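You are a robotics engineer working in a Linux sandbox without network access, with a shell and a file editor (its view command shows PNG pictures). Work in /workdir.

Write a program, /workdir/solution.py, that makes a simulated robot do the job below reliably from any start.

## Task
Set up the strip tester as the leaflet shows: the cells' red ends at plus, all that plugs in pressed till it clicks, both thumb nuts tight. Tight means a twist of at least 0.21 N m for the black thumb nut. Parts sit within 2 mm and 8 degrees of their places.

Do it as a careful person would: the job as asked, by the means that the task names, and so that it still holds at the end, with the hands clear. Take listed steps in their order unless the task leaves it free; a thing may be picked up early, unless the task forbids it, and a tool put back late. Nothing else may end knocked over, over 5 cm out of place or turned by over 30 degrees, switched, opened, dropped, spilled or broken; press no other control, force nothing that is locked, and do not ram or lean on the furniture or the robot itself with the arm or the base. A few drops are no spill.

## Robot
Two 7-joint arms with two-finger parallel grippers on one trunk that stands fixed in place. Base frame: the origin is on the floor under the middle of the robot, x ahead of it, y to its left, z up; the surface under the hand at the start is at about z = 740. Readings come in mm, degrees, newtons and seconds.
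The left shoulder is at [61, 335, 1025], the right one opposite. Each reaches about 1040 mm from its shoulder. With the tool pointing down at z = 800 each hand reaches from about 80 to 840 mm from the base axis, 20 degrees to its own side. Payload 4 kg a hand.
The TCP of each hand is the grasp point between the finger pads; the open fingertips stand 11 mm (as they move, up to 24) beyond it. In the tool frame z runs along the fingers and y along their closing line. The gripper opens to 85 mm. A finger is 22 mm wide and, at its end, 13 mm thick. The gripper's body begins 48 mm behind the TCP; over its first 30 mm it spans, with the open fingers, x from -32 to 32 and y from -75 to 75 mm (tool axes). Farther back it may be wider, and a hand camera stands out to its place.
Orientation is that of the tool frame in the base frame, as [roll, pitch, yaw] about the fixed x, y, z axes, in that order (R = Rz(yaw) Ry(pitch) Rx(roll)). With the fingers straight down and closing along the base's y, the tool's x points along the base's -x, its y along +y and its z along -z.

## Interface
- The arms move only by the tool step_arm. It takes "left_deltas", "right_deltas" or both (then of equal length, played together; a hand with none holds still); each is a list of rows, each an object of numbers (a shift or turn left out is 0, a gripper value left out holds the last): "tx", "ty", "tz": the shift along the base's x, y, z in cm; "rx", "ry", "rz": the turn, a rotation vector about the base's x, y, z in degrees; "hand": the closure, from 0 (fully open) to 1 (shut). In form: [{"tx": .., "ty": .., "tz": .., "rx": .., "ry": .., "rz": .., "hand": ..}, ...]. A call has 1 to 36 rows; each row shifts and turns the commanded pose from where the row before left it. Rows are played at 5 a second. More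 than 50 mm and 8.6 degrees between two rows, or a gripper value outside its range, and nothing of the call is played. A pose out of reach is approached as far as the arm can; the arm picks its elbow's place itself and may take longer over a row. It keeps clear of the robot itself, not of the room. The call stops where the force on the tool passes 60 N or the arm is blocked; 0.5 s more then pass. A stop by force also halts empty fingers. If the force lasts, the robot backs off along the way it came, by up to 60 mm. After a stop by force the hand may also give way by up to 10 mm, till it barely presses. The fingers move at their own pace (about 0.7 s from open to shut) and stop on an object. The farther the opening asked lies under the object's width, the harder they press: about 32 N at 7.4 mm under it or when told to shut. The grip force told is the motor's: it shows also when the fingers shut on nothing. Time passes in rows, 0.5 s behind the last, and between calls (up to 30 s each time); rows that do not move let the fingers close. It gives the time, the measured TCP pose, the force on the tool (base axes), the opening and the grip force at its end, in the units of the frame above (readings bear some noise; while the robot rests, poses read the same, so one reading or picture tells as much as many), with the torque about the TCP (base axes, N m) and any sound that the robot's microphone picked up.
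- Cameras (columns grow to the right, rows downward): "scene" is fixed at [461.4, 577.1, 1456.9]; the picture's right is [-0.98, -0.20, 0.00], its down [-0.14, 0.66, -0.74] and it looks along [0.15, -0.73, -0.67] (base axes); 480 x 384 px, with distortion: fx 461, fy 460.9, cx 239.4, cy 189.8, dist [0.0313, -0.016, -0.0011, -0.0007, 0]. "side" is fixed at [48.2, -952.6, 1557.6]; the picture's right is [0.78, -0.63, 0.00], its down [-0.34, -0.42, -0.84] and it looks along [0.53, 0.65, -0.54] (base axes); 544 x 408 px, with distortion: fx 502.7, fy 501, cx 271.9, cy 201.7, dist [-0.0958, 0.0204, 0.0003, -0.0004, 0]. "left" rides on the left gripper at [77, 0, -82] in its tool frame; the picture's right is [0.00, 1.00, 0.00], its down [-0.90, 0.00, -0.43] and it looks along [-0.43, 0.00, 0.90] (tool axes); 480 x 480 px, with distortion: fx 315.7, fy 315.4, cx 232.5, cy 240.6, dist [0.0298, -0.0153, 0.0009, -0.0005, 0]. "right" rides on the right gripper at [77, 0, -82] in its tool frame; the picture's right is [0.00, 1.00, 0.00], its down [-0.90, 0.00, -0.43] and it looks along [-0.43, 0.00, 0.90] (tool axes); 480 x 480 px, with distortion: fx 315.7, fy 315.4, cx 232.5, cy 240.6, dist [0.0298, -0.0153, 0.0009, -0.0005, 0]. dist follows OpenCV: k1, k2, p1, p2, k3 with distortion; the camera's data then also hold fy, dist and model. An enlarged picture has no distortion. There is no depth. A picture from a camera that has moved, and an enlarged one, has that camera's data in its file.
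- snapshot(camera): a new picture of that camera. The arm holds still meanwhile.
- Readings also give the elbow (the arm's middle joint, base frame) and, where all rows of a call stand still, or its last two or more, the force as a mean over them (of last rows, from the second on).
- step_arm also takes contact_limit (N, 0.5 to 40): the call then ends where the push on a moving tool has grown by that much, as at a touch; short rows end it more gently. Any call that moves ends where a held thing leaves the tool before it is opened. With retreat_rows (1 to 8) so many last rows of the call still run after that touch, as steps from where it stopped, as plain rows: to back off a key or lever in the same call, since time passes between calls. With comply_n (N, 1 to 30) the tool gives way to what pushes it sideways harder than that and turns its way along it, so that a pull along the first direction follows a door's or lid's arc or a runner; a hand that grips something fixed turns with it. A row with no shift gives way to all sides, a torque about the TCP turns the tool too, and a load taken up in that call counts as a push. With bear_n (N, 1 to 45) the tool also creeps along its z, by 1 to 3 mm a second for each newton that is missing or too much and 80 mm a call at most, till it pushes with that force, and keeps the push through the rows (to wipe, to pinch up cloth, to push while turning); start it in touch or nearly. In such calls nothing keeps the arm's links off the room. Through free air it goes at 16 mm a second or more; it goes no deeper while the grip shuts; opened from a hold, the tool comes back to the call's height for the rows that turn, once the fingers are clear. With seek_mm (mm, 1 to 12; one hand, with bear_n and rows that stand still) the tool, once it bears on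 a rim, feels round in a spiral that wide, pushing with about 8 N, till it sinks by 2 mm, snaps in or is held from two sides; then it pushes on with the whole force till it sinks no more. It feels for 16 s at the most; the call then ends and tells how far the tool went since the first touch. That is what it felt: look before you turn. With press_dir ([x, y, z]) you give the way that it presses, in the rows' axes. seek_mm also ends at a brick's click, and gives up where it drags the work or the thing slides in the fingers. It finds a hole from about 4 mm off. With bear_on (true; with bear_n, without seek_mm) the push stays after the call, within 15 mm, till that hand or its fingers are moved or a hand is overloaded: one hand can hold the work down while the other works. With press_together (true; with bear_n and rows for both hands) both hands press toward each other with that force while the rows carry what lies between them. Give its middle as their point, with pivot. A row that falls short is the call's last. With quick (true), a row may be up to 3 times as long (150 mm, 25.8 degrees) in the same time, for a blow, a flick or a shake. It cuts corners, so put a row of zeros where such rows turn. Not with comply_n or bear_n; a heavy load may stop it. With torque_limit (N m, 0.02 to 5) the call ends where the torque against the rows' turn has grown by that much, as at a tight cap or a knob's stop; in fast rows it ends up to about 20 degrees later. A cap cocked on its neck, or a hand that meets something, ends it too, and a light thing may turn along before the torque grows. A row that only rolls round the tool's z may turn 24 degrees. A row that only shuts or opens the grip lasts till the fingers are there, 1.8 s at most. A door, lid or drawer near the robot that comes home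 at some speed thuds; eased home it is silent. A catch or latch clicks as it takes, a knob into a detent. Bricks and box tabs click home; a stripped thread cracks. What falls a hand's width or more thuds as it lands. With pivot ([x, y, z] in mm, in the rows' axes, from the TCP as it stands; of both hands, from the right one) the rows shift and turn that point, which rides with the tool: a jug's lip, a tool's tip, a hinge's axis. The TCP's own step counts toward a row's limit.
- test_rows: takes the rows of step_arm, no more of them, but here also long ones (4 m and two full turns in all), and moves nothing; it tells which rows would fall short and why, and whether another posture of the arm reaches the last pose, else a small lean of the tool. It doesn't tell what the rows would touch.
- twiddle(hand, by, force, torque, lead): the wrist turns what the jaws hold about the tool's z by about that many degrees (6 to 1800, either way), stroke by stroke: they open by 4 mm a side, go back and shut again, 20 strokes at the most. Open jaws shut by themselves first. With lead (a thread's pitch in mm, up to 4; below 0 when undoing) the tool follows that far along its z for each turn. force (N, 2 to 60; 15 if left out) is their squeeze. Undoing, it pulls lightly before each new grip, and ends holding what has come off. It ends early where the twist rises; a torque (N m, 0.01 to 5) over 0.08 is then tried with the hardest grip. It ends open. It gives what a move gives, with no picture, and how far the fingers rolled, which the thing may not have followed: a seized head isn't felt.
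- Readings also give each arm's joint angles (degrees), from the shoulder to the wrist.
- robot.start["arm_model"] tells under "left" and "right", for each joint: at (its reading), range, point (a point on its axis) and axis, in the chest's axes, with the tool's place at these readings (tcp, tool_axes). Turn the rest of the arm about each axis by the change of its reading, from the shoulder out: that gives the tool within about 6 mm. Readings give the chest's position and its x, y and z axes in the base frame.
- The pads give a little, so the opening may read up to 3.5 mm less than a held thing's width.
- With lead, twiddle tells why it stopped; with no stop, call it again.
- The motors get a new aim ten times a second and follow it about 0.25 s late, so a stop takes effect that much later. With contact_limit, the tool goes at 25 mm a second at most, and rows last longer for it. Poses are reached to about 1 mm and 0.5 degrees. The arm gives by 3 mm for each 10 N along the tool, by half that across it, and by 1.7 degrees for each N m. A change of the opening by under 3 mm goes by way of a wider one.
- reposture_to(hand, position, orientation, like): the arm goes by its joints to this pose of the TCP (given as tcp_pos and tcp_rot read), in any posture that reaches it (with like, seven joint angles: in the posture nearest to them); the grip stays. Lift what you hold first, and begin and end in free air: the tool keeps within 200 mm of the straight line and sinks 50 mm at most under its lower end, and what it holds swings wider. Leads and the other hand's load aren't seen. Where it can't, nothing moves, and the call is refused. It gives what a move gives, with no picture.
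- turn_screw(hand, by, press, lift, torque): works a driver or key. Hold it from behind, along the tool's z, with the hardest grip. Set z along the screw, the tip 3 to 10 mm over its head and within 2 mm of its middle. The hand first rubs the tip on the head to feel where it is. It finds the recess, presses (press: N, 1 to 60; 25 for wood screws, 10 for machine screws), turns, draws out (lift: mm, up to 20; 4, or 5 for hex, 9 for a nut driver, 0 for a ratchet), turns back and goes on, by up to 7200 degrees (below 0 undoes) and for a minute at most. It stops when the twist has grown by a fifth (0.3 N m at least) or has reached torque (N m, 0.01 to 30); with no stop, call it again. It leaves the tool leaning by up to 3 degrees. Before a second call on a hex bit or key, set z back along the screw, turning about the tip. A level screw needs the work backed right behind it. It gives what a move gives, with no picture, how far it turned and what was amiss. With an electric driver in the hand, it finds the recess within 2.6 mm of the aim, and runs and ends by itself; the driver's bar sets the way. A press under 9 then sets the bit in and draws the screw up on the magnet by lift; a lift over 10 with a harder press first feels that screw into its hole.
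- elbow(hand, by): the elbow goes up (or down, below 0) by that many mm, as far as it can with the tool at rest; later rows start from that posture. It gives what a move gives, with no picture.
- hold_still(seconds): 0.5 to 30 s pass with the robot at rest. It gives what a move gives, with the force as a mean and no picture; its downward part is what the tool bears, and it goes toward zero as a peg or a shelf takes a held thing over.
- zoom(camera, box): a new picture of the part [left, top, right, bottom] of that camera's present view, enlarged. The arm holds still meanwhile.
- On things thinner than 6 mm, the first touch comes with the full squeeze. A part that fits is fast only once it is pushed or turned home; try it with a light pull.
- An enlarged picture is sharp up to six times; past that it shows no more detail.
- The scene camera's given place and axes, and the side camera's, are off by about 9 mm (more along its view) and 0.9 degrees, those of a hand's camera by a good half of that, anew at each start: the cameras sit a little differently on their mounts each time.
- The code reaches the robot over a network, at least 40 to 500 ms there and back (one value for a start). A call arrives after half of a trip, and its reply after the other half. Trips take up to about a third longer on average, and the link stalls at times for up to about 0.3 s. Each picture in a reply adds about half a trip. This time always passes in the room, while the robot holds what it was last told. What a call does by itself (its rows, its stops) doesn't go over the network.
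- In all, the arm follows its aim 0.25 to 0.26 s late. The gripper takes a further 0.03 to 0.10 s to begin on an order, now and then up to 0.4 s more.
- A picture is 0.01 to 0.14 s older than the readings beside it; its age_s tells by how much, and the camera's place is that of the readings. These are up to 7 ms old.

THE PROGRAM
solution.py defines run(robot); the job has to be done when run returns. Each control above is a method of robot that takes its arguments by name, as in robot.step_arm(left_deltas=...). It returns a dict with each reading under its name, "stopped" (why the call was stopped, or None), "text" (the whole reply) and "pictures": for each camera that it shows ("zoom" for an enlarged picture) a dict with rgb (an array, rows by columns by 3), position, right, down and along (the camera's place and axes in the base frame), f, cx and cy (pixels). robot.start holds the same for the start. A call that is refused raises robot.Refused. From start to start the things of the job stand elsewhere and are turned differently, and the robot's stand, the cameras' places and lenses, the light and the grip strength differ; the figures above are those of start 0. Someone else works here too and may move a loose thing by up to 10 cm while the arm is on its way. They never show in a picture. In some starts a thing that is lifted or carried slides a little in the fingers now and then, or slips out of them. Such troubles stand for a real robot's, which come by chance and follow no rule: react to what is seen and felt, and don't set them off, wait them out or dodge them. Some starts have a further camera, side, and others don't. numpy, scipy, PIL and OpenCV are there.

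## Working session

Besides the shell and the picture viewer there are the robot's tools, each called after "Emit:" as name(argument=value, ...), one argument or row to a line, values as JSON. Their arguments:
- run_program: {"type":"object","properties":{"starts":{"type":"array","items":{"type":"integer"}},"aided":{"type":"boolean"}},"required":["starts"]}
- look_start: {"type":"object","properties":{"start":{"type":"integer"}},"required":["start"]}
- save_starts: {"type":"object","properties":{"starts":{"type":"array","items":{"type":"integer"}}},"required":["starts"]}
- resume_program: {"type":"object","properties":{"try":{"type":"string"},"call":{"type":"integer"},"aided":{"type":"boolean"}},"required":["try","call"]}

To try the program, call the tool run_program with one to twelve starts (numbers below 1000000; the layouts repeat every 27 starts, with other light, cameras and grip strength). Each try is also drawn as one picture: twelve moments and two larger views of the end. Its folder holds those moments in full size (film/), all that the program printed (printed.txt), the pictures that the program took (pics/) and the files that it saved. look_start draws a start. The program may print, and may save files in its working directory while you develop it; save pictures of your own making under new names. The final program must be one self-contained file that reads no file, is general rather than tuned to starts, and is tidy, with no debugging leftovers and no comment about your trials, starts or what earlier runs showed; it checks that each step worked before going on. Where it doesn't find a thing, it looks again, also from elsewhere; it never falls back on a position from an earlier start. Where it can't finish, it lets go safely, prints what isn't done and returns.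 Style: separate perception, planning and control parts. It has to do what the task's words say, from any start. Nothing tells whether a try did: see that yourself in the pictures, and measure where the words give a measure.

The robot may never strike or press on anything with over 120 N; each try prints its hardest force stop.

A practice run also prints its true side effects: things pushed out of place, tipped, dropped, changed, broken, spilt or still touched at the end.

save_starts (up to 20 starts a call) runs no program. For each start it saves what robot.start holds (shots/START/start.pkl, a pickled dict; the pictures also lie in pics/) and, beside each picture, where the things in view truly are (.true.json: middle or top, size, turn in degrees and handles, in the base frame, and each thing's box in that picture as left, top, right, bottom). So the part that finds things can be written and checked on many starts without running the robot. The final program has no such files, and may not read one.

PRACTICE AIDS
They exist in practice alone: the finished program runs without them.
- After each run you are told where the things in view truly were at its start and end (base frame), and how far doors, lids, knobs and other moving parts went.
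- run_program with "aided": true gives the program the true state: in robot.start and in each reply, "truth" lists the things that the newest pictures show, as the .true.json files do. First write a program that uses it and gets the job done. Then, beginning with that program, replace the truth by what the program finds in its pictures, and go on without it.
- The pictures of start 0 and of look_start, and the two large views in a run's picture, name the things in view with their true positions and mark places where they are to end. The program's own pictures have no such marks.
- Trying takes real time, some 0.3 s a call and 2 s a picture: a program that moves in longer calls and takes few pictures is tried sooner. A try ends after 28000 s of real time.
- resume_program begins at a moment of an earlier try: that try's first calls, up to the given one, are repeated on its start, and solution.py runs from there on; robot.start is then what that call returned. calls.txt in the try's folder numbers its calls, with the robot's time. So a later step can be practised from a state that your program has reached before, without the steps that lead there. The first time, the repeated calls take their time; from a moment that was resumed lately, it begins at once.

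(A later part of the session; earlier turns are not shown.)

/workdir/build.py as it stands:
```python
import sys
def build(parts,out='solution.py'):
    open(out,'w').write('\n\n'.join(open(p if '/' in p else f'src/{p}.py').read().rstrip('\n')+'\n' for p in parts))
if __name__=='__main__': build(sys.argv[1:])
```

Emit:
run_program(
  starts=[315,299,344,309,312,319,320,322,323,300,321,313],
)

```text
start 315: the program ran to its end; ended at 1186 s after 475 calls; force stops 0; side effects: none; picture: runs/028_start315/film.png
truly, at the start (base frame, mm): white end stop middle [645.0, 361.0, 756.0], turned -21.0 degrees; spacer sleeve middle [671.0, -154.0, 756.0], turned 179.0 degrees; white end stop middle [688.0, 281.0, 756.0], turned -134.0 degrees; spacer sleeve middle [534.0, 141.0, 756.0], turned 67.0 degrees; sample strip middle [514.0, 15.0, 745.0], turned -88.0 degrees; clear press plate middle [485.0, 250.0, 756.0], turned -90.0 degrees; brown probe block middle [365.0, 226.0, 752.0], turned -105.0 degrees; brown probe block middle [589.0, 345.0, 752.0], turned -102.0 degrees; brown probe block middle [408.0, 270.0, 752.0], turned 106.0 degrees; brown probe block middle [689.0, 423.0, 752.0], turned 133.0 degrees; brown probe block middle [588.0, 458.0, 752.0], turned -101.0 degrees; brown probe block middle [481.0, 400.0, 752.0], turned -66.0 degrees; black thumb nut middle [660.0, -105.0, 747.0], turned -158.0 degrees; black thumb nut middle [752.0, -184.0, 747.0], turned -96.0 degrees; teal round cell middle [381.0, -79.0, 747.0], turned 131.0 degrees; teal round cell middle [501.0, -198.0, 747.0], turned 166.0 degrees
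truly, at the end (base frame, mm): white end stop middle [658.0, 40.0, 790.0], turned -90.0 degrees; spacer sleeve middle [659.0, 214.0, 790.0], turned 163.0 degrees; white end stop middle [658.0, 178.0, 790.0], turned 90.0 degrees; spacer sleeve middle [659.0, 6.0, 790.0], turned 156.0 degrees; sample strip middle [659.0, 109.0, 803.0], turned -90.0 degrees; clear press plate middle [659.0, 109.0, 811.0], turned -90.0 degrees; brown probe block middle [659.0, 142.0, 788.0], turned -90.0 degrees; brown probe block middle [659.0, 162.0, 788.0], turned -90.0 degrees; brown probe block middle [659.0, 121.0, 788.0], turned 90.0 degrees; brown probe block middle [659.0, 78.0, 788.0], turned 90.0 degrees; brown probe block middle [659.0, 99.0, 788.0], turned 90.0 degrees; brown probe block middle [659.0, 58.0, 788.0], turned -90.0 degrees; black thumb nut middle [659.0, 6.0, 822.0], turned -180.0 degrees; black thumb nut middle [659.0, 214.0, 822.0], turned -78.0 degrees; teal round cell middle [581.0, 214.0, 785.0], turned -90.0 degrees; teal round cell middle [581.0, 148.0, 785.0], turned -90.0 degrees
fitted 20 t 1185.5 MB 395 cpu 367

start 299: the program ran to its end; ended at 1285 s after 520 calls; force stops 0; side effects: none; picture: runs/028_start299/film.png
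truly, at the start (base frame, mm): white end stop middle [684.0, 283.0, 756.0], turned 134.0 degrees; spacer sleeve middle [640.0, -369.0, 756.0], turned 141.0 degrees; white end stop middle [731.0, 160.0, 756.0], turned -82.0 degrees; spacer sleeve middle [701.0, -349.0, 756.0], turned -20.0 degrees; sample strip middle [616.0, -151.0, 745.0], turned 88.0 degrees; clear press plate middle [585.0, 100.0, 756.0], turned -90.0 degrees; brown probe block middle [744.0, 239.0, 752.0], turned -66.0 degrees; brown probe block middle [511.0, 95.0, 752.0], turned -126.0 degrees; brown probe block middle [519.0, 2.0, 752.0], turned -21.0 degrees; brown probe block middle [469.0, 39.0, 752.0], turned -96.0 degrees; brown probe block middle [486.0, 217.0, 752.0], turned -136.0 degrees; brown probe block middle [487.0, -122.0, 752.0], turned 12.0 degrees; black thumb nut middle [767.0, -227.0, 747.0], turned -20.0 degrees; black thumb nut middle [794.0, -289.0, 747.0], turned -91.0 degrees; teal round cell middle [550.0, -255.0, 751.0], turned -90.0 degrees; teal round cell middle [686.0, -227.0, 747.0], turned -139.0 degrees
truly, at the end (base frame, mm): white end stop middle [759.0, 29.0, 790.0], turned 90.0 degrees; spacer sleeve middle [759.0, 64.0, 790.0], turned 126.0 degrees; white end stop middle [760.0, -109.0, 790.0], turned -90.0 degrees; spacer sleeve middle [758.0, -144.0, 790.0], turned 10.0 degrees; sample strip middle [760.0, -40.0, 803.0], turned -90.0 degrees; clear press plate middle [759.0, -40.0, 811.0], turned -90.0 degrees; brown probe block middle [759.0, 12.0, 788.0], turned -90.0 degrees; brown probe block middle [759.0, -9.0, 788.0], turned 90.0 degrees; brown probe block middle [759.0, -30.0, 788.0], turned -90.0 degrees; brown probe block middle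 [759.0, -72.0, 788.0], turned -90.0 degrees; brown probe block middle [759.0, -93.0, 788.0], turned -90.0 degrees; brown probe block middle [759.0, -51.0, 788.0], turned -89.0 degrees; black thumb nut middle [759.0, 64.0, 822.0], turned -55.0 degrees; black thumb nut middle [759.0, -144.0, 822.0], turned -110.0 degrees; teal round cell middle [681.0, 64.0, 785.0], turned -91.0 degrees; teal round cell middle [681.0, -2.0, 784.0], turned -90.0 degrees
fitted 20 t 1284.8 MB 368 cpu 268

start 344: the program ran to its end; ended at 1007 s after 441 calls; force stops 0; side effects: none; picture: runs/028_start344/film.png
truly, at the start (base frame, mm): white end stop middle [451.0, 192.0, 756.0], turned 169.0 degrees; spacer sleeve middle [757.0, -243.0, 756.0], turned 16.0 degrees; white end stop middle [762.0, 205.0, 756.0], turned 115.0 degrees; spacer sleeve middle [612.0, -292.0, 756.0], turned 101.0 degrees; sample strip middle [535.0, -68.0, 755.0], turned -86.0 degrees; clear press plate middle [535.0, 150.0, 756.0], turned -90.0 degrees; brown probe block middle [681.0, 316.0, 752.0], turned 178.0 degrees; brown probe block middle [475.0, 276.0, 752.0], turned 122.0 degrees; brown probe block middle [624.0, 202.0, 752.0], turned -23.0 degrees; brown probe block middle [460.0, 125.0, 752.0], turned -104.0 degrees; brown probe block middle [466.0, 29.0, 752.0], turned -24.0 degrees; brown probe block middle [701.0, 231.0, 752.0], turned -106.0 degrees; black thumb nut middle [766.0, -180.0, 747.0], turned 122.0 degrees; black thumb nut middle [654.0, -198.0, 747.0], turned -6.0 degrees; teal round cell middle [464.0, -107.0, 747.0], turned -134.0 degrees; teal round cell middle [542.0, -161.0, 747.0], turned -174.0 degrees
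truly, at the end (base frame, mm): white end stop middle [708.0, 79.0, 790.0], turned 88.0 degrees; spacer sleeve middle [709.0, 114.0, 790.0], turned 45.0 degrees; white end stop middle [708.0, -59.0, 790.0], turned -88.0 degrees; spacer sleeve middle [709.0, -94.0, 790.0], turned 73.0 degrees; sample strip middle [707.0, 9.0, 803.0], turned -90.0 degrees; clear press plate middle [709.0, 10.0, 811.0], turned -90.0 degrees; brown probe block middle [709.0, -43.0, 788.0], turned 90.0 degrees; brown probe block middle [709.0, 62.0, 788.0], turned 90.0 degrees; brown probe block middle [709.0, 41.0, 788.0], turned -90.0 degrees; brown probe block middle [709.0, -22.0, 788.0], turned -90.0 degrees; brown probe block middle [709.0, -1.0, 788.0], turned -90.0 degrees; brown probe block middle [709.0, 20.0, 788.0], turned -90.0 degrees; black thumb nut middle [709.0, 114.0, 822.0], turned 67.0 degrees; black thumb nut middle [709.0, -94.0, 822.0], turned -17.0 degrees; teal round cell middle [631.0, 114.0, 784.0], turned -90.0 degrees; teal round cell middle [631.0, 48.0, 785.0], turned -90.0 degrees
fitted 20 t 1007.2 MB 366 cpu 233

start 309: the program ran to its end; ended at 904 s after 436 calls; force stops 0; side effects: none; picture: runs/028_start309/film.png
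truly, at the start (base frame, mm): white end stop middle [638.0, 318.0, 756.0], turned 6.0 degrees; spacer sleeve middle [494.0, -362.0, 756.0], turned -156.0 degrees; white end stop middle [726.0, 234.0, 756.0], turned 35.0 degrees; spacer sleeve middle [535.0, -78.0, 756.0], turned 167.0 degrees; sample strip middle [485.0, -125.0, 755.0], turned -89.0 degrees; clear press plate middle [485.0, 100.0, 756.0], turned -90.0 degrees; brown probe block middle [421.0, 187.0, 752.0], turned -138.0 degrees; brown probe block middle [539.0, 266.0, 752.0], turned 41.0 degrees; brown probe block middle [634.0, 162.0, 752.0], turned 31.0 degrees; brown probe block middle [400.0, 9.0, 752.0], turned -167.0 degrees; brown probe block middle [389.0, 96.0, 752.0], turned 159.0 degrees; brown probe block middle [375.0, -43.0, 752.0], turned 42.0 degrees; black thumb nut middle [556.0, -229.0, 747.0], turned -160.0 degrees; black thumb nut middle [635.0, -323.0, 747.0], turned -93.0 degrees; teal round cell middle [402.0, -209.0, 747.0], turned -70.0 degrees; teal round cell middle [500.0, -255.0, 751.0], turned -90.0 degrees
truly, at the end (base frame, mm): white end stop middle [659.0, -110.0, 790.0], turned -90.0 degrees; spacer sleeve middle [660.0, -144.0, 790.0], turned 175.0 degrees; white end stop middle [659.0, 29.0, 790.0], turned 90.0 degrees; spacer sleeve middle [659.0, 64.0, 790.0], turned 80.0 degrees; sample strip middle [659.0, -41.0, 803.0], turned -90.0 degrees; clear press plate middle [659.0, -39.0, 811.0], turned -90.0 degrees; brown probe block middle [659.0, -30.0, 788.0], turned -90.0 degrees; brown probe block middle [659.0, -93.0, 788.0], turned 90.0 degrees; brown probe block middle [659.0, -72.0, 788.0], turned 90.0 degrees; brown probe block middle [659.0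, -9.0, 788.0], turned -90.0 degrees; brown probe block middle [659.0, -51.0, 788.0], turned 90.0 degrees; brown probe block middle [659.0, 12.0, 788.0], turned 90.0 degrees; black thumb nut middle [659.0, 64.0, 822.0], turned -179.0 degrees; black thumb nut middle [659.0, -144.0, 822.0], turned -95.0 degrees; teal round cell middle [581.0, 64.0, 784.0], turned -90.0 degrees; teal round cell middle [581.0, -2.0, 785.0], turned -91.0 degrees
fitted 20 t 903.9 MB 370 cpu 176

start 312: the program ran to its end; ended at 1230 s after 537 calls; force stops 0; side effects: none; picture: runs/028_start312/film.png
truly, at the start (base frame, mm): white end stop middle [782.0, 376.0, 756.0], turned 64.0 degrees; spacer sleeve middle [510.0, 89.0, 756.0], turned -64.0 degrees; white end stop middle [698.0, 347.0, 756.0], turned 158.0 degrees; spacer sleeve middle [512.0, 15.0, 756.0], turned 102.0 degrees; sample strip middle [585.0, 35.0, 755.0], turned -90.0 degrees; clear press plate middle [585.0, 250.0, 756.0], turned -90.0 degrees; brown probe block middle [459.0, 494.0, 752.0], turned -83.0 degrees; brown probe block middle [516.0, 325.0, 752.0], turned 73.0 degrees; brown probe block middle [485.0, 276.0, 752.0], turned 42.0 degrees; brown probe block middle [516.0, 213.0, 752.0], turned -116.0 degrees; brown probe block middle [504.0, 168.0, 752.0], turned -107.0 degrees; brown probe block middle [483.0, -90.0, 752.0], turned 50.0 degrees; black thumb nut middle [671.0, -122.0, 747.0], turned -159.0 degrees; black thumb nut middle [734.0, -154.0, 747.0], turned 25.0 degrees; teal round cell middle [575.0, -50.0, 747.0], turned -5.0 degrees; teal round cell middle [600.0, -105.0, 751.0], turned -90.0 degrees
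truly, at the end (base frame, mm): white end stop middle [759.0, 41.0, 790.0], turned -90.0 degrees; spacer sleeve middle [758.0, 6.0, 790.0], turned -49.0 degrees; white end stop middle [758.0, 179.0, 790.0], turned 90.0 degrees; spacer sleeve middle [759.0, 214.0, 790.0], turned 111.0 degrees; sample strip middle [759.0, 111.0, 803.0], turned -90.0 degrees; clear press plate middle [760.0, 111.0, 811.0], turned 90.0 degrees; brown probe block middle [759.0, 141.0, 788.0], turned 90.0 degrees; brown probe block middle [759.0, 120.0, 788.0], turned 90.0 degrees; brown probe block middle [759.0, 162.0, 788.0], turned 90.0 degrees; brown probe block middle [759.0, 99.0, 788.0], turned -90.0 degrees; brown probe block middle [759.0, 78.0, 788.0], turned -90.0 degrees; brown probe block middle [759.0, 57.0, 788.0], turned 90.0 degrees; black thumb nut middle [759.0, 214.0, 822.0], turned -157.0 degrees; black thumb nut middle [759.0, 6.0, 822.0], turned 18.0 degrees; teal round cell middle [681.0, 214.0, 785.0], turned -90.0 degrees; teal round cell middle [681.0, 148.0, 785.0], turned -90.0 degrees
fitted 20 t 1229.4 MB 361 cpu 243

start 319: the program ran to its end; ended at 1298 s after 504 calls; force stops 0; side effects: none; picture: runs/028_start319/film.png
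truly, at the start (base frame, mm): white end stop middle [690.0, 203.0, 756.0], turned 103.0 degrees; spacer sleeve middle [587.0, -59.0, 756.0], turned 104.0 degrees; white end stop middle [473.0, 132.0, 756.0], turned -147.0 degrees; spacer sleeve middle [423.0, -90.0, 756.0], turned 103.0 degrees; sample strip middle [514.0, -125.0, 750.0], turned 99.0 degrees; clear press plate middle [535.0, 100.0, 756.0], turned -90.0 degrees; brown probe block middle [447.0, -24.0, 752.0], turned -171.0 degrees; brown probe block middle [738.0, 261.0, 752.0], turned -20.0 degrees; brown probe block middle [425.0, 67.0, 752.0], turned -20.0 degrees; brown probe block middle [615.0, -214.0, 752.0], turned -80.0 degrees; brown probe block middle [583.0, -105.0, 752.0], turned -41.0 degrees; brown probe block middle [512.0, -344.0, 752.0], turned -132.0 degrees; black thumb nut middle [673.0, -267.0, 747.0], turned -25.0 degrees; black thumb nut middle [778.0, -340.0, 747.0], turned 88.0 degrees; teal round cell middle [500.0, -255.0, 751.0], turned -90.0 degrees; teal round cell middle [550.0, -255.0, 751.0], turned -90.0 degrees
truly, at the end (base frame, mm): white end stop middle [709.0, 29.0, 790.0], turned 90.0 degrees; spacer sleeve middle [709.0, 64.0, 790.0], turned 28.0 degrees; white end stop middle [709.0, -109.0, 790.0], turned -90.0 degrees; spacer sleeve middle [709.0, -144.0, 790.0], turned 91.0 degrees; sample strip middle [709.0, -39.0, 803.0], turned -90.0 degrees; clear press plate middle [709.0, -40.0, 811.0], turned -90.0 degrees; brown probe block middle [709.0, -72.0, 788.0], turned -90.0 degrees; brown probe block middle [709.0, 12.0, 788.0], turned -91.0 degrees; brown probe block middle [709.0, -9.0, 788.0], turned -90.0 degrees; brown probe block middle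 [709.0, -30.0, 788.0], turned -90.0 degrees; brown probe block middle [709.0, -93.0, 788.0], turned -91.0 degrees; brown probe block middle [709.0, -51.0, 788.0], turned -90.0 degrees; black thumb nut middle [709.0, -144.0, 822.0], turned -26.0 degrees; black thumb nut middle [709.0, 64.0, 822.0], turned 125.0 degrees; teal round cell middle [631.0, -2.0, 785.0], turned -90.0 degrees; teal round cell middle [631.0, 64.0, 785.0], turned -90.0 degrees
fitted 20 t 1298.0 MB 367 cpu 359

start 320: the program ran to its end; ended at 1062 s after 456 calls; force stops 0; side effects: none; picture: runs/028_start320/film.png
truly, at the start (base frame, mm): white end stop middle [646.0, 165.0, 756.0], turned 178.0 degrees; spacer sleeve middle [755.0, -222.0, 756.0], turned -43.0 degrees; white end stop middle [727.0, 270.0, 756.0], turned -58.0 degrees; spacer sleeve middle [479.0, -325.0, 756.0], turned -37.0 degrees; sample strip middle [499.0, -215.0, 752.0], turned 96.0 degrees; clear press plate middle [535.0, 96.0, 756.0], turned -91.0 degrees; brown probe block middle [442.0, 240.0, 752.0], turned -86.0 degrees; brown probe block middle [408.0, -137.0, 752.0], turned -92.0 degrees; brown probe block middle [447.0, 111.0, 752.0], turned 126.0 degrees; brown probe block middle [605.0, 239.0, 752.0], turned 5.0 degrees; brown probe block middle [424.0, -13.0, 752.0], turned -86.0 degrees; brown probe block middle [597.0, 114.0, 752.0], turned 71.0 degrees; black thumb nut middle [694.0, -291.0, 747.0], turned -72.0 degrees; black thumb nut middle [629.0, -311.0, 747.0], turned 86.0 degrees; teal round cell middle [421.0, -195.0, 747.0], turned 26.0 degrees; teal round cell middle [550.0, -255.0, 751.0], turned -90.0 degrees
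truly, at the end (base frame, mm): white end stop middle [710.0, 29.0, 790.0], turned 90.0 degrees; spacer sleeve middle [709.0, 63.0, 790.0], turned -31.0 degrees; white end stop middle [710.0, -109.0, 790.0], turned -90.0 degrees; spacer sleeve middle [708.0, -144.0, 790.0], turned -38.0 degrees; sample strip middle [710.0, -39.0, 803.0], turned -90.0 degrees; clear press plate middle [710.0, -41.0, 811.0], turned -90.0 degrees; brown probe block middle [709.0, 13.0, 788.0], turned -90.0 degrees; brown probe block middle [709.0, -30.0, 788.0], turned 90.0 degrees; brown probe block middle [709.0, -51.0, 788.0], turned 90.0 degrees; brown probe block middle [709.0, -71.0, 788.0], turned 90.0 degrees; brown probe block middle [709.0, -8.0, 788.0], turned -90.0 degrees; brown probe block middle [709.0, -93.0, 788.0], turned -90.0 degrees; black thumb nut middle [709.0, 64.0, 822.0], turned -121.0 degrees; black thumb nut middle [709.0, -144.0, 822.0], turned 86.0 degrees; teal round cell middle [631.0, -2.0, 785.0], turned -90.0 degrees; teal round cell middle [631.0, 64.0, 785.0], turned -90.0 degrees
fitted 20 t 1061.7 MB 371 cpu 246

start 322: the program ran to its end; ended at 1127 s after 502 calls; force stops 0; side effects: none; picture: runs/028_start322/film.png
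truly, at the start (base frame, mm): white end stop middle [748.0, 217.0, 756.0], turned -147.0 degrees; spacer sleeve middle [621.0, -303.0, 756.0], turned -116.0 degrees; white end stop middle [659.0, 175.0, 756.0], turned -146.0 degrees; spacer sleeve middle [723.0, -200.0, 756.0], turned -143.0 degrees; sample strip middle [550.0, -100.0, 753.0], turned 60.0 degrees; clear press plate middle [535.0, 100.0, 756.0], turned -90.0 degrees; brown probe block middle [447.0, 244.0, 752.0], turned -46.0 degrees; brown probe block middle [438.0, 180.0, 752.0], turned 148.0 degrees; brown probe block middle [599.0, 230.0, 752.0], turned 111.0 degrees; brown probe block middle [457.0, 85.0, 752.0], turned 10.0 degrees; brown probe block middle [441.0, -135.0, 752.0], turned -40.0 degrees; brown probe block middle [431.0, -18.0, 752.0], turned -68.0 degrees; black thumb nut middle [752.0, -274.0, 747.0], turned -98.0 degrees; black thumb nut middle [737.0, -408.0, 747.0], turned 132.0 degrees; teal round cell middle [500.0, -255.0, 751.0], turned -90.0 degrees; teal round cell middle [592.0, -217.0, 747.0], turned -52.0 degrees
truly, at the end (base frame, mm): white end stop middle [708.0, 29.0, 790.0], turned 89.0 degrees; spacer sleeve middle [709.0, -145.0, 790.0], turned -146.0 degrees; white end stop middle [709.0, -110.0, 790.0], turned -90.0 degrees; spacer sleeve middle [709.0, 64.0, 790.0], turned -158.0 degrees; sample strip middle [708.0, -40.0, 803.0], turned -90.0 degrees; clear press plate middle [709.0, -40.0, 811.0], turned -90.0 degrees; brown probe block middle [709.0, -93.0, 788.0], turned -90.0 degrees; brown probe block middle [709.0, -72.0, 788.0], turned 90.0 degrees; brown probe block middle [709.0, 12.0, 788.0], turned 90.0 degrees; brown probe block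 middle [709.0, -30.0, 788.0], turned 90.0 degrees; brown probe block middle [709.0, -9.0, 788.0], turned -90.0 degrees; brown probe block middle [709.0, -51.0, 788.0], turned -90.0 degrees; black thumb nut middle [709.0, -144.0, 822.0], turned -98.0 degrees; black thumb nut middle [709.0, 64.0, 822.0], turned 129.0 degrees; teal round cell middle [631.0, -2.0, 784.0], turned -90.0 degrees; teal round cell middle [631.0, 64.0, 785.0], turned -90.0 degrees
fitted 20 t 1126.6 MB 369 cpu 272

start 323: the program ran to its end; ended at 1117 s after 491 calls; force stops 0; side effects: none; picture: runs/028_start323/film.png
truly, at the start (base frame, mm): white end stop middle [749.0, 351.0, 756.0], turned 75.0 degrees; spacer sleeve middle [781.0, -87.0, 756.0], turned -107.0 degrees; white end stop middle [750.0, 260.0, 756.0], turned 113.0 degrees; spacer sleeve middle [834.0, -217.0, 756.0], turned -160.0 degrees; sample strip middle [535.0, -15.0, 755.0], turned -90.0 degrees; clear press plate middle [535.0, 200.0, 756.0], turned -90.0 degrees; brown probe block middle [632.0, 427.0, 752.0], turned -5.0 degrees; brown probe block middle [473.0, 274.0, 752.0], turned -88.0 degrees; brown probe block middle [614.0, 332.0, 752.0], turned 46.0 degrees; brown probe block middle [439.0, 24.0, 752.0], turned 102.0 degrees; brown probe block middle [474.0, -220.0, 752.0], turned -23.0 degrees; brown probe block middle [777.0, -155.0, 752.0], turned -18.0 degrees; black thumb nut middle [720.0, -115.0, 747.0], turned 108.0 degrees; black thumb nut middle [691.0, -243.0, 747.0], turned 44.0 degrees; teal round cell middle [522.0, -161.0, 751.0], turned -7.0 degrees; teal round cell middle [609.0, -234.0, 747.0], turned 62.0 degrees
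truly, at the end (base frame, mm): white end stop middle [709.0, 129.0, 790.0], turned 90.0 degrees; spacer sleeve middle [710.0, -44.0, 790.0], turned -33.0 degrees; white end stop middle [709.0, -9.0, 790.0], turned -90.0 degrees; spacer sleeve middle [709.0, 164.0, 790.0], turned -79.0 degrees; sample strip middle [709.0, 59.0, 803.0], turned -90.0 degrees; clear press plate middle [709.0, 61.0, 811.0], turned -90.0 degrees; brown probe block middle [709.0, 28.0, 788.0], turned -90.0 degrees; brown probe block middle [709.0, 70.0, 788.0], turned -90.0 degrees; brown probe block middle [709.0, 50.0, 788.0], turned -90.0 degrees; brown probe block middle [709.0, 7.0, 788.0], turned 91.0 degrees; brown probe block middle [709.0, 92.0, 788.0], turned -90.0 degrees; brown probe block middle [709.0, 113.0, 788.0], turned -90.0 degrees; black thumb nut middle [709.0, 164.0, 822.0], turned 46.0 degrees; black thumb nut middle [709.0, -44.0, 822.0], turned 29.0 degrees; teal round cell middle [631.0, 164.0, 784.0], turned -90.0 degrees; teal round cell middle [631.0, 98.0, 785.0], turned -89.0 degrees
fitted 20 t 1116.5 MB 351 cpu 221

start 300: the program ran to its end; ended at 1225 s after 543 calls; force stops 0; side effects: none; picture: runs/028_start300/film.png
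truly, at the start (base frame, mm): white end stop middle [600.0, 193.0, 756.0], turned -113.0 degrees; spacer sleeve middle [734.0, -309.0, 756.0], turned 50.0 degrees; white end stop middle [642.0, 137.0, 756.0], turned 87.0 degrees; spacer sleeve middle [637.0, -259.0, 756.0], turned -72.0 degrees; sample strip middle [482.0, -116.0, 755.0], turned -89.0 degrees; clear press plate middle [485.0, 100.0, 756.0], turned -90.0 degrees; brown probe block middle [668.0, 241.0, 752.0], turned -28.0 degrees; brown probe block middle [370.0, 231.0, 752.0], turned 69.0 degrees; brown probe block middle [362.0, 115.0, 752.0], turned -69.0 degrees; brown probe block middle [411.0, -95.0, 752.0], turned -96.0 degrees; brown probe block middle [426.0, 234.0, 752.0], turned -151.0 degrees; brown probe block middle [400.0, -9.0, 752.0], turned -103.0 degrees; black thumb nut middle [622.0, -304.0, 747.0], turned -170.0 degrees; black thumb nut middle [644.0, -400.0, 747.0], turned -164.0 degrees; teal round cell middle [476.0, -360.0, 747.0], turned -91.0 degrees; teal round cell middle [454.0, -247.0, 751.0], turned -179.0 degrees
truly, at the end (base frame, mm): white end stop middle [659.0, -109.0, 790.0], turned -90.0 degrees; spacer sleeve middle [658.0, -144.0, 790.0], turned 7.0 degrees; white end stop middle [659.0, 29.0, 790.0], turned 90.0 degrees; spacer sleeve middle [660.0, 64.0, 790.0], turned -57.0 degrees; sample strip middle [658.0, -41.0, 803.0], turned -90.0 degrees; clear press plate middle [659.0, -39.0, 811.0], turned -90.0 degrees; brown probe block middle [659.0, 12.0, 788.0], turned -90.0 degrees; brown probe block middle [659.0, -72.0, 788.0], turned 90.0 degrees; brown probe block middle [659.0, -51.0, 788.0], turned -90.0 degrees; brown probe block middle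 [659.0, -9.0, 788.0], turned -90.0 degrees; brown probe block middle [659.0, -93.0, 788.0], turned -90.0 degrees; brown probe block middle [659.0, -30.0, 788.0], turned -90.0 degrees; black thumb nut middle [659.0, -144.0, 822.0], turned 173.0 degrees; black thumb nut middle [659.0, 64.0, 822.0], turned -175.0 degrees; teal round cell middle [581.0, -2.0, 784.0], turned -90.0 degrees; teal round cell middle [581.0, 64.0, 784.0], turned -90.0 degrees
fitted 20 t 1225.2 MB 406 cpu 313

start 321: the program ran to its end; ended at 1542 s after 614 calls; force stops 0; side effects: none; picture: runs/028_start321/film.png
truly, at the start (base frame, mm): white end stop middle [537.0, 270.0, 756.0], turned -134.0 degrees; spacer sleeve middle [768.0, -177.0, 756.0], turned -69.0 degrees; white end stop middle [510.0, 368.0, 756.0], turned -20.0 degrees; spacer sleeve middle [369.0, 47.0, 756.0], turned 136.0 degrees; sample strip middle [435.0, -15.0, 755.0], turned -90.0 degrees; clear press plate middle [435.0, 200.0, 756.0], turned -90.0 degrees; brown probe block middle [333.0, 255.0, 752.0], turned 157.0 degrees; brown probe block middle [565.0, 373.0, 752.0], turned 104.0 degrees; brown probe block middle [352.0, 348.0, 752.0], turned -6.0 degrees; brown probe block middle [602.0, 244.0, 752.0], turned 21.0 degrees; brown probe block middle [328.0, 200.0, 752.0], turned 85.0 degrees; brown probe block middle [327.0, -177.0, 752.0], turned -15.0 degrees; black thumb nut middle [674.0, -140.0, 747.0], turned 135.0 degrees; black thumb nut middle [758.0, -233.0, 747.0], turned -28.0 degrees; teal round cell middle [451.0, -112.0, 747.0], turned -177.0 degrees; teal round cell middle [553.0, -166.0, 747.0], turned -116.0 degrees
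truly, at the end (base frame, mm): white end stop middle [609.0, -9.0, 790.0], turned -90.0 degrees; spacer sleeve middle [609.0, -44.0, 790.0], turned -2.0 degrees; white end stop middle [609.0, 129.0, 790.0], turned 90.0 degrees; spacer sleeve middle [609.0, 164.0, 790.0], turned 178.0 degrees; sample strip middle [609.0, 60.0, 803.0], turned -90.0 degrees; clear press plate middle [609.0, 59.0, 811.0], turned -90.0 degrees; brown probe block middle [609.0, 29.0, 788.0], turned -90.0 degrees; brown probe block middle [609.0, 7.0, 788.0], turned 90.0 degrees; brown probe block middle [609.0, 71.0, 788.0], turned 90.0 degrees; brown probe block middle [609.0, 113.0, 788.0], turned 90.0 degrees; brown probe block middle [609.0, 50.0, 788.0], turned -90.0 degrees; brown probe block middle [609.0, 91.0, 788.0], turned 90.0 degrees; black thumb nut middle [609.0, -44.0, 822.0], turned 143.0 degrees; black thumb nut middle [609.0, 164.0, 822.0], turned 109.0 degrees; teal round cell middle [531.0, 164.0, 784.0], turned -90.0 degrees; teal round cell middle [531.0, 98.0, 784.0], turned -90.0 degrees
fitted 20 t 1542.2 MB 360 cpu 553

start 313: the program ran to its end; ended at 1034 s after 437 calls; force stops 0; side effects: none; picture: runs/028_start313/film.png
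truly, at the start (base frame, mm): white end stop middle [608.0, 175.0, 756.0], turned -125.0 degrees; spacer sleeve middle [350.0, -72.0, 756.0], turned -8.0 degrees; white end stop middle [676.0, 116.0, 756.0], turned -9.0 degrees; spacer sleeve middle [386.0, -313.0, 756.0], turned 142.0 degrees; sample strip middle [485.0, -165.0, 755.0], turned -90.0 degrees; clear press plate middle [485.0, 50.0, 756.0], turned -90.0 degrees; brown probe block middle [554.0, 116.0, 752.0], turned -165.0 degrees; brown probe block middle [427.0, 31.0, 752.0], turned 36.0 degrees; brown probe block middle [355.0, 41.0, 752.0], turned -75.0 degrees; brown probe block middle [554.0, 172.0, 752.0], turned -178.0 degrees; brown probe block middle [382.0, -129.0, 752.0], turned 105.0 degrees; brown probe block middle [570.0, -359.0, 752.0], turned -18.0 degrees; black thumb nut middle [569.0, -271.0, 747.0], turned 126.0 degrees; black thumb nut middle [622.0, -395.0, 747.0], turned 170.0 degrees; teal round cell middle [460.0, -242.0, 747.0], turned -46.0 degrees; teal round cell middle [500.0, -305.0, 751.0], turned -90.0 degrees
truly, at the end (base frame, mm): white end stop middle [659.0, -159.0, 790.0], turned -90.0 degrees; spacer sleeve middle [659.0, -194.0, 790.0], turned -52.0 degrees; white end stop middle [659.0, -21.0, 790.0], turned 90.0 degrees; spacer sleeve middle [659.0, 14.0, 790.0], turned 126.0 degrees; sample strip middle [659.0, -90.0, 803.0], turned -90.0 degrees; clear press plate middle [660.0, -90.0, 811.0], turned -90.0 degrees; brown probe block middle [659.0, -122.0, 788.0], turned -90.0 degrees; brown probe block middle [659.0, -80.0, 788.0], turned 91.0 degrees; brown probe block middle [659.0, -59.0, 788.0], turned -90.0 degrees; brown probe block middle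 [659.0, -143.0, 788.0], turned -90.0 degrees; brown probe block middle [659.0, -38.0, 788.0], turned 90.0 degrees; brown probe block middle [659.0, -101.0, 788.0], turned 90.0 degrees; black thumb nut middle [659.0, 14.0, 822.0], turned 101.0 degrees; black thumb nut middle [659.0, -194.0, 822.0], turned -178.0 degrees; teal round cell middle [581.0, 14.0, 785.0], turned -90.0 degrees; teal round cell middle [581.0, -52.0, 785.0], turned -90.0 degrees
fitted 20 t 1034.3 MB 355 cpu 210
```

```bash
cd /workdir; ls; cp -r src src_old10; ls runs | tail -20; cat mk.sh; wc -l src/*
```

```text
build.py
cal
dev.py
e.py
e1.py
e2.py
e3.py
e4.py
ev.sh
exlib.py
lg.py
ll.sh
mk.sh
mon.sh
montage.py
pics
rl.py
runs
sf.py
sh.sh
shots
solution.py
src
src_old1
src_old2
src_old3
src_old4
src_old5
src_old6
src_old7
src_old8
src_old9
st_bite.py
st_cal.py
st_fit.py
st_give.py
st_ins.py
st_strip.py
start0
sub.py
t1.py
t2.py
t_a.py
t_ba.py
t_bench.py
t_bite.py
t_c1.py
t_c2.py
t_cal.py
t_cal2.py
t_cal3.py
t_cl.py
t_d1.py
t_d2.py
t_det.py
t_det2.py
t_dims.py
t_e.py
t_fetch.py
t_find.py
t_fing.py
t_fit.py
t_fit2.py
t_grip.py
t_h2.py
t_hard.py
t_hb.py
t_hunt.py
t_ih.py
t_ih2.py
t_joint.py
t_kin.py
t_l.py
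t_m1.py
t_m2.py
t_m3.py
t_m4.py
t_m5.py
t_mem.py
t_mem2.py
t_mos.py
t_one.py
t_or.py
t_p.py
t_plan.py
t_post.py
t_rng.py
t_route.py
t_rp.py
t_s1.py
t_st.py
t_strip.py
t_strip2.py
t_sv.py
t_x.py
tester.json
truths.py
v
v0.pkl
026_start285
026_start288
026_start289
026_start290
026_start291
027_start297
027_start298
027_start317
028_start299
028_start300
028_start309
028_start312
028_start313
028_start315
028_start319
028_start320
028_start321
028_start322
028_start323
028_start344
#!/bin/bash
cd /workdir; python3 build.py p0_head p1_geometry p2_hand p3_kit p4_vision p5_tester p6_parts p6b_hunt p7_bench p8_plan p8b_route p9_rig p10_job "$@" && python3 -c "import solution" && (python3 -m pyflakes solution.py 2>/dev/null | grep -v redefinition; true)
    11 src/p0_head.py
   503 src/p10_job.py
   223 src/p1_geometry.py
   214 src/p2_hand.py
   191 src/p3_kit.py
   186 src/p4_vision.py
   105 src/p5_tester.py
   255 src/p6_parts.py
   194 src/p6b_hunt.py
   135 src/p7_bench.py
   306 src/p8_plan.py
   173 src/p8b_route.py
   118 src/p9_rig.py
    87 src/x_debug.py
    18 src/x_drop.py
    40 src/x_e1.py
    89 src/x_lib.py
     1 src/x_model.py
    18 src/x_pop.py
    12 src/x_press.py
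    35 src/x_survey.py
    17 src/x_t1.py
  2931 total
```

```bash
cd /workdir; for d in runs/028_*; do s=$(grep -o 'HEARD:snap' $d/log.txt | wc -l); p=$(grep -o 'HEARD:pop' $d/log.txt | wc -l); l=$(grep -c 'left the tool' $d/log.txt); t=$(grep -c 'thud' $d/log.txt); echo $d snap $s pop $p left $l thud $t; done; cat ev.sh; cat src/x_debug.py
```

```text
runs/028_start299 snap 12 pop 0 left 0 thud 0
runs/028_start300 snap 13 pop 1 left 2 thud 0
runs/028_start309 snap 12 pop 0 left 0 thud 0
runs/028_start312 snap 13 pop 1 left 1 thud 0
runs/028_start313 snap 12 pop 0 left 0 thud 0
runs/028_start315 snap 12 pop 0 left 0 thud 0
runs/028_start319 snap 12 pop 0 left 0 thud 0
runs/028_start320 snap 12 pop 0 left 1 thud 0
runs/028_start321 snap 12 pop 0 left 1 thud 0
runs/028_start322 snap 13 pop 1 left 1 thud 0
runs/028_start323 snap 13 pop 1 left 0 thud 0
runs/028_start344 snap 12 pop 0 left 0 thud 0
#!/bin/bash
# ev.sh START t0 t1 [pattern]: events only
d=$(ls -d runs/*_start$1 | tail -1)
awk -v a=${2:-0} -v b=${3:-99999} '$1+0>=a && $1+0<=b' $d/log.txt | grep -E "${4:-DROP|STAGE|SEARCH|hunt|VERIFY|verify|PRESS|False|None|left the tool|Trace|Error|pop|thud}" | sed -E 's/ +/ /g; s/\[ /[/g; s/\.[0-9]( |\])/\1/g; s/probe |spacer |sample |press |thumb |end //g' | cut -c1-${5:-170}
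import resource,pickle,time,traceback,sys
np.set_printoptions(suppress=True,precision=1,linewidth=250,floatmode='fixed')
class D:
    f=None;cap=2100;over=False;t=0.;hunts=[];plans=[];views=[];fits=[];depth=0;job=None;truth=None
def P(*a):
    if D.f: print(f'{D.t:6.1f}'+' '*D.depth,*a,file=D.f,flush=True)
def ps(p): y,l=yaw_and_lean(p.R);return f'{p.p} y{y:.0f} l{l.round().astype(int)}'
def dv(a,b,R=np.eye(3)): return f'{(a.p-b.p)@R}{turn_vector(a.R@b.R.T)@R}'
def desc(x):
    if isinstance(x,Arm):return x.name[0].upper()
    if isinstance(x,Part):return f'<{x.kind.name} {x.centre} t{x.pose.tilt:.0f} h{x.pose.heading:.0f} s{x.score:.2f}>'
    if isinstance(x,Kind):return x.name
    if isinstance(x,Move):return f'<move {x.cost:.1f} {desc(x.arm)} {desc(x.part)} pick {ps(x.pick)} w{x.width:.0f} to {x.goal and x.goal.p} {"fit" if x.fitting else "STAGE"}>'
    if isinstance(x,Pose):return f'{x.p}'
    if isinstance(x,(tuple,)):return ' '.join(map(desc,x))
    if isinstance(x,(list,set,dict)):return f'[{len(x)}]'
    return str(x)
def trace(cls,name):
    f=getattr(cls,name)
    def g(self,*a,**k):
        P(name.upper(),*map(desc,a));D.depth+=1
        try: r=f(self,*a,**k)
        finally: D.depth-=1
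        if r is not None or name=='take':P(name,'->',desc(r))
        return r
    setattr(cls,name,g)
for _n in('survey','search','take','insert','set_down','fit','press','tighten','scan','examine','verify','audit','park'): trace(Job,_n)
_call=Rig.call
def call(self,control,**k):
    r=_call(self,control,**k);D.t=r['t'];D.r=r
    self.sounds=getattr(self,'sounds',[])+[s.strip() for l in r['text'].splitlines() if l.startswith('heard:') for s in l[6:].split(',')]
    if D.t>D.cap and not D.over: D.over=True;raise Trouble('practice time cap')
    if control!='step_arm':P(control.upper(),[a.joints for a in self.arms if a.name==k.get('hand')],r['stopped'])
    return r
Rig.call=call
_follow=Rig.follow
def follow(self,arm,poses,opening=None,**k):
    n=len(getattr(self,"sounds",[]));last=([arm.aim]+[p for p in poses if isinstance(p,Pose)])[-1];r=_follow(self,arm,poses,opening,**k)
    st=(r or '').replace("the force on the tool changed by as much as was asked; the commanded pose now lies on the row's line, as far along as the tool got",'TOUCH')[:110]
    P('.',sys._getframe(1).f_code.co_name,desc(arm),len(poses),ps(arm.pose),'e',arm.pose.p-last.p,f'{arm.pose.gap(last)[1]:.1f}','F',arm.force,'T',(100*arm.torque).round().astype(int),f'w{arm.opening:.1f}/{arm.squeeze:.0f} sw{arm.swivel:.0f}',*[','.join(f'{j:.0f}' for j in arm.joints)]*(sys._getframe(1).f_code.co_name in('travel','glide')),*[f'{a}={b}' for a,b in k.items() if a!='press_dir'],'STOP:'*bool(r)+st,*['HEARD:'+s for s in self.sounds[n:]])
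    return r
Rig.follow=follow
_picture=Rig.picture
def picture(self,arm,*a):
    v=_picture(self,arm,*a);v.n=len(D.views)
    D.views.append(dict(jpg=cv2.imencode('.jpg',v.rgb,[cv2.IMWRITE_JPEG_QUALITY,96,cv2.IMWRITE_JPEG_SAMPLING_FACTOR,cv2.IMWRITE_JPEG_SAMPLING_FACTOR_444])[1],told=(v.told.p,v.told.R),f=v.focal[0],c=v.centre,arm=arm.name,reading=(arm.pose.p,arm.pose.R),w=arm.opening,t=D.t,by=sys._getframe(1).f_code.co_name));return v
Rig.picture=picture
_refit=refit
def refit(part,views,blockers,spread,reaches,axes=np.eye(3)):
    r=_refit(part,views,blockers,spread,reaches,axes);by=sys._getframe(1).f_code.co_name
    if by!='settle':
        P('~',by,part.kind.name,f'v{views[0].n}',f's{r.score:.2f} c{colour_fit(r,views):.2f}',f'{(r.centre-part.centre)@axes}{turn_vector(r.pose.R@part.pose.R.T)@axes}')
        D.fits.append(dict(v=[v.n for v in views],kind=part.kind.name,a=(part.pose.p,part.pose.R),b=(r.pose.p,r.pose.R),s=r.score,by=by,step=sys._getframe(2).f_code.co_name))
    return r
_sih=seen_in_hand
def seen_in_hand(held,view):
    r=_sih(held,view);a,b=view.tool@held.pose,view.tool@r.pose;kind=held.kind
    P('~ inhand',kind.name,f'v{view.n} s{r.score:.2f}',f'{r.centre-held.centre}{turn_vector(r.pose.R@held.pose.R.T)}')
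    D.fits.append(dict(v=[view.n],kind=kind.name,a=(a.p,a.R),b=(b.p,b.R),s=r.score,by='inhand',step='bring'));return r
def snap(b): return dict(T=(b.tester.pose.p,b.tester.pose.R),clutter=cv2.imencode('.png',b.clutter.astype('u2'))[1],extent=b.extent,**{k:[(p.kind.name,p.pose.p,p.pose.R) for p in getattr(b,k)] for k in('fixtures','loose','fitted')})
_lik=likeliest
def likeliest(kind,views,centre,reach,ground,known,guesses=()):
    t=time.process_time();r=_lik(kind,views,centre,reach,ground,known,guesses);P(f'hunt#{len(D.hunts)} v{views[0].n if views else -1}+{len(views)} r{reach} {time.process_time()-t:.0f}s',*map(desc,r[:3]))
    D.hunts.append(dict(kind=kind.name,v=[v.n for v in views],centre=centre,reach=reach,bench=snap(D.job.bench),guesses=[(g.p,g.R) for g in guesses],found=[(p.pose.p,p.pose.R,p.score) for p in r]));return r
_best=best_move
def best_move(*a):
    t=time.process_time();r=_best(*a);P(f'plan#{len(D.plans)} {time.process_time()-t:.1f}s');D.plans.append(dict(bench=snap(a[0]),kind=a[2][0].kind.name,goals=[(g.p,g.R) for g in a[3]]));return r
_find=find_parts
def find_parts(views,*a):
    t=time.process_time();r=_find(views,*a);P(f'find v{views[0].n}+{len(views)} {time.process_time()-t:.1f}s',*map(desc,r));return r
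_init=Job.__init__
def init(self,robot): _init(self,robot);D.job=self
Job.__init__=init
_do=Job.do
def do(self):
    try:_do(self)
    except Exception as e:
        if not isinstance(e,Trouble):P(traceback.format_exc());print(traceback.format_exc()[-700:])
        raise
Job.do=do
_run=run
def run(robot):
    D.f=open('log.txt','w')
    try: _run(robot)
    except Exception: P(traceback.format_exc());print(traceback.format_exc()[-700:])
    j=D.job;b=j.bench;print('fitted',b and len(b.fitted),'t',D.t,'MB',resource.getrusage(0).ru_maxrss>>10,'cpu',round(time.process_time()))
    pickle.dump(dict(views=D.views,fits=D.fits,hunts=D.hunts,plans=D.plans,arms={a.name:((a.camera.p,a.camera.R),a.camera_offset,a.white) for a in j.arms},bench=b and snap(b)),open('log.pkl','wb'))
```

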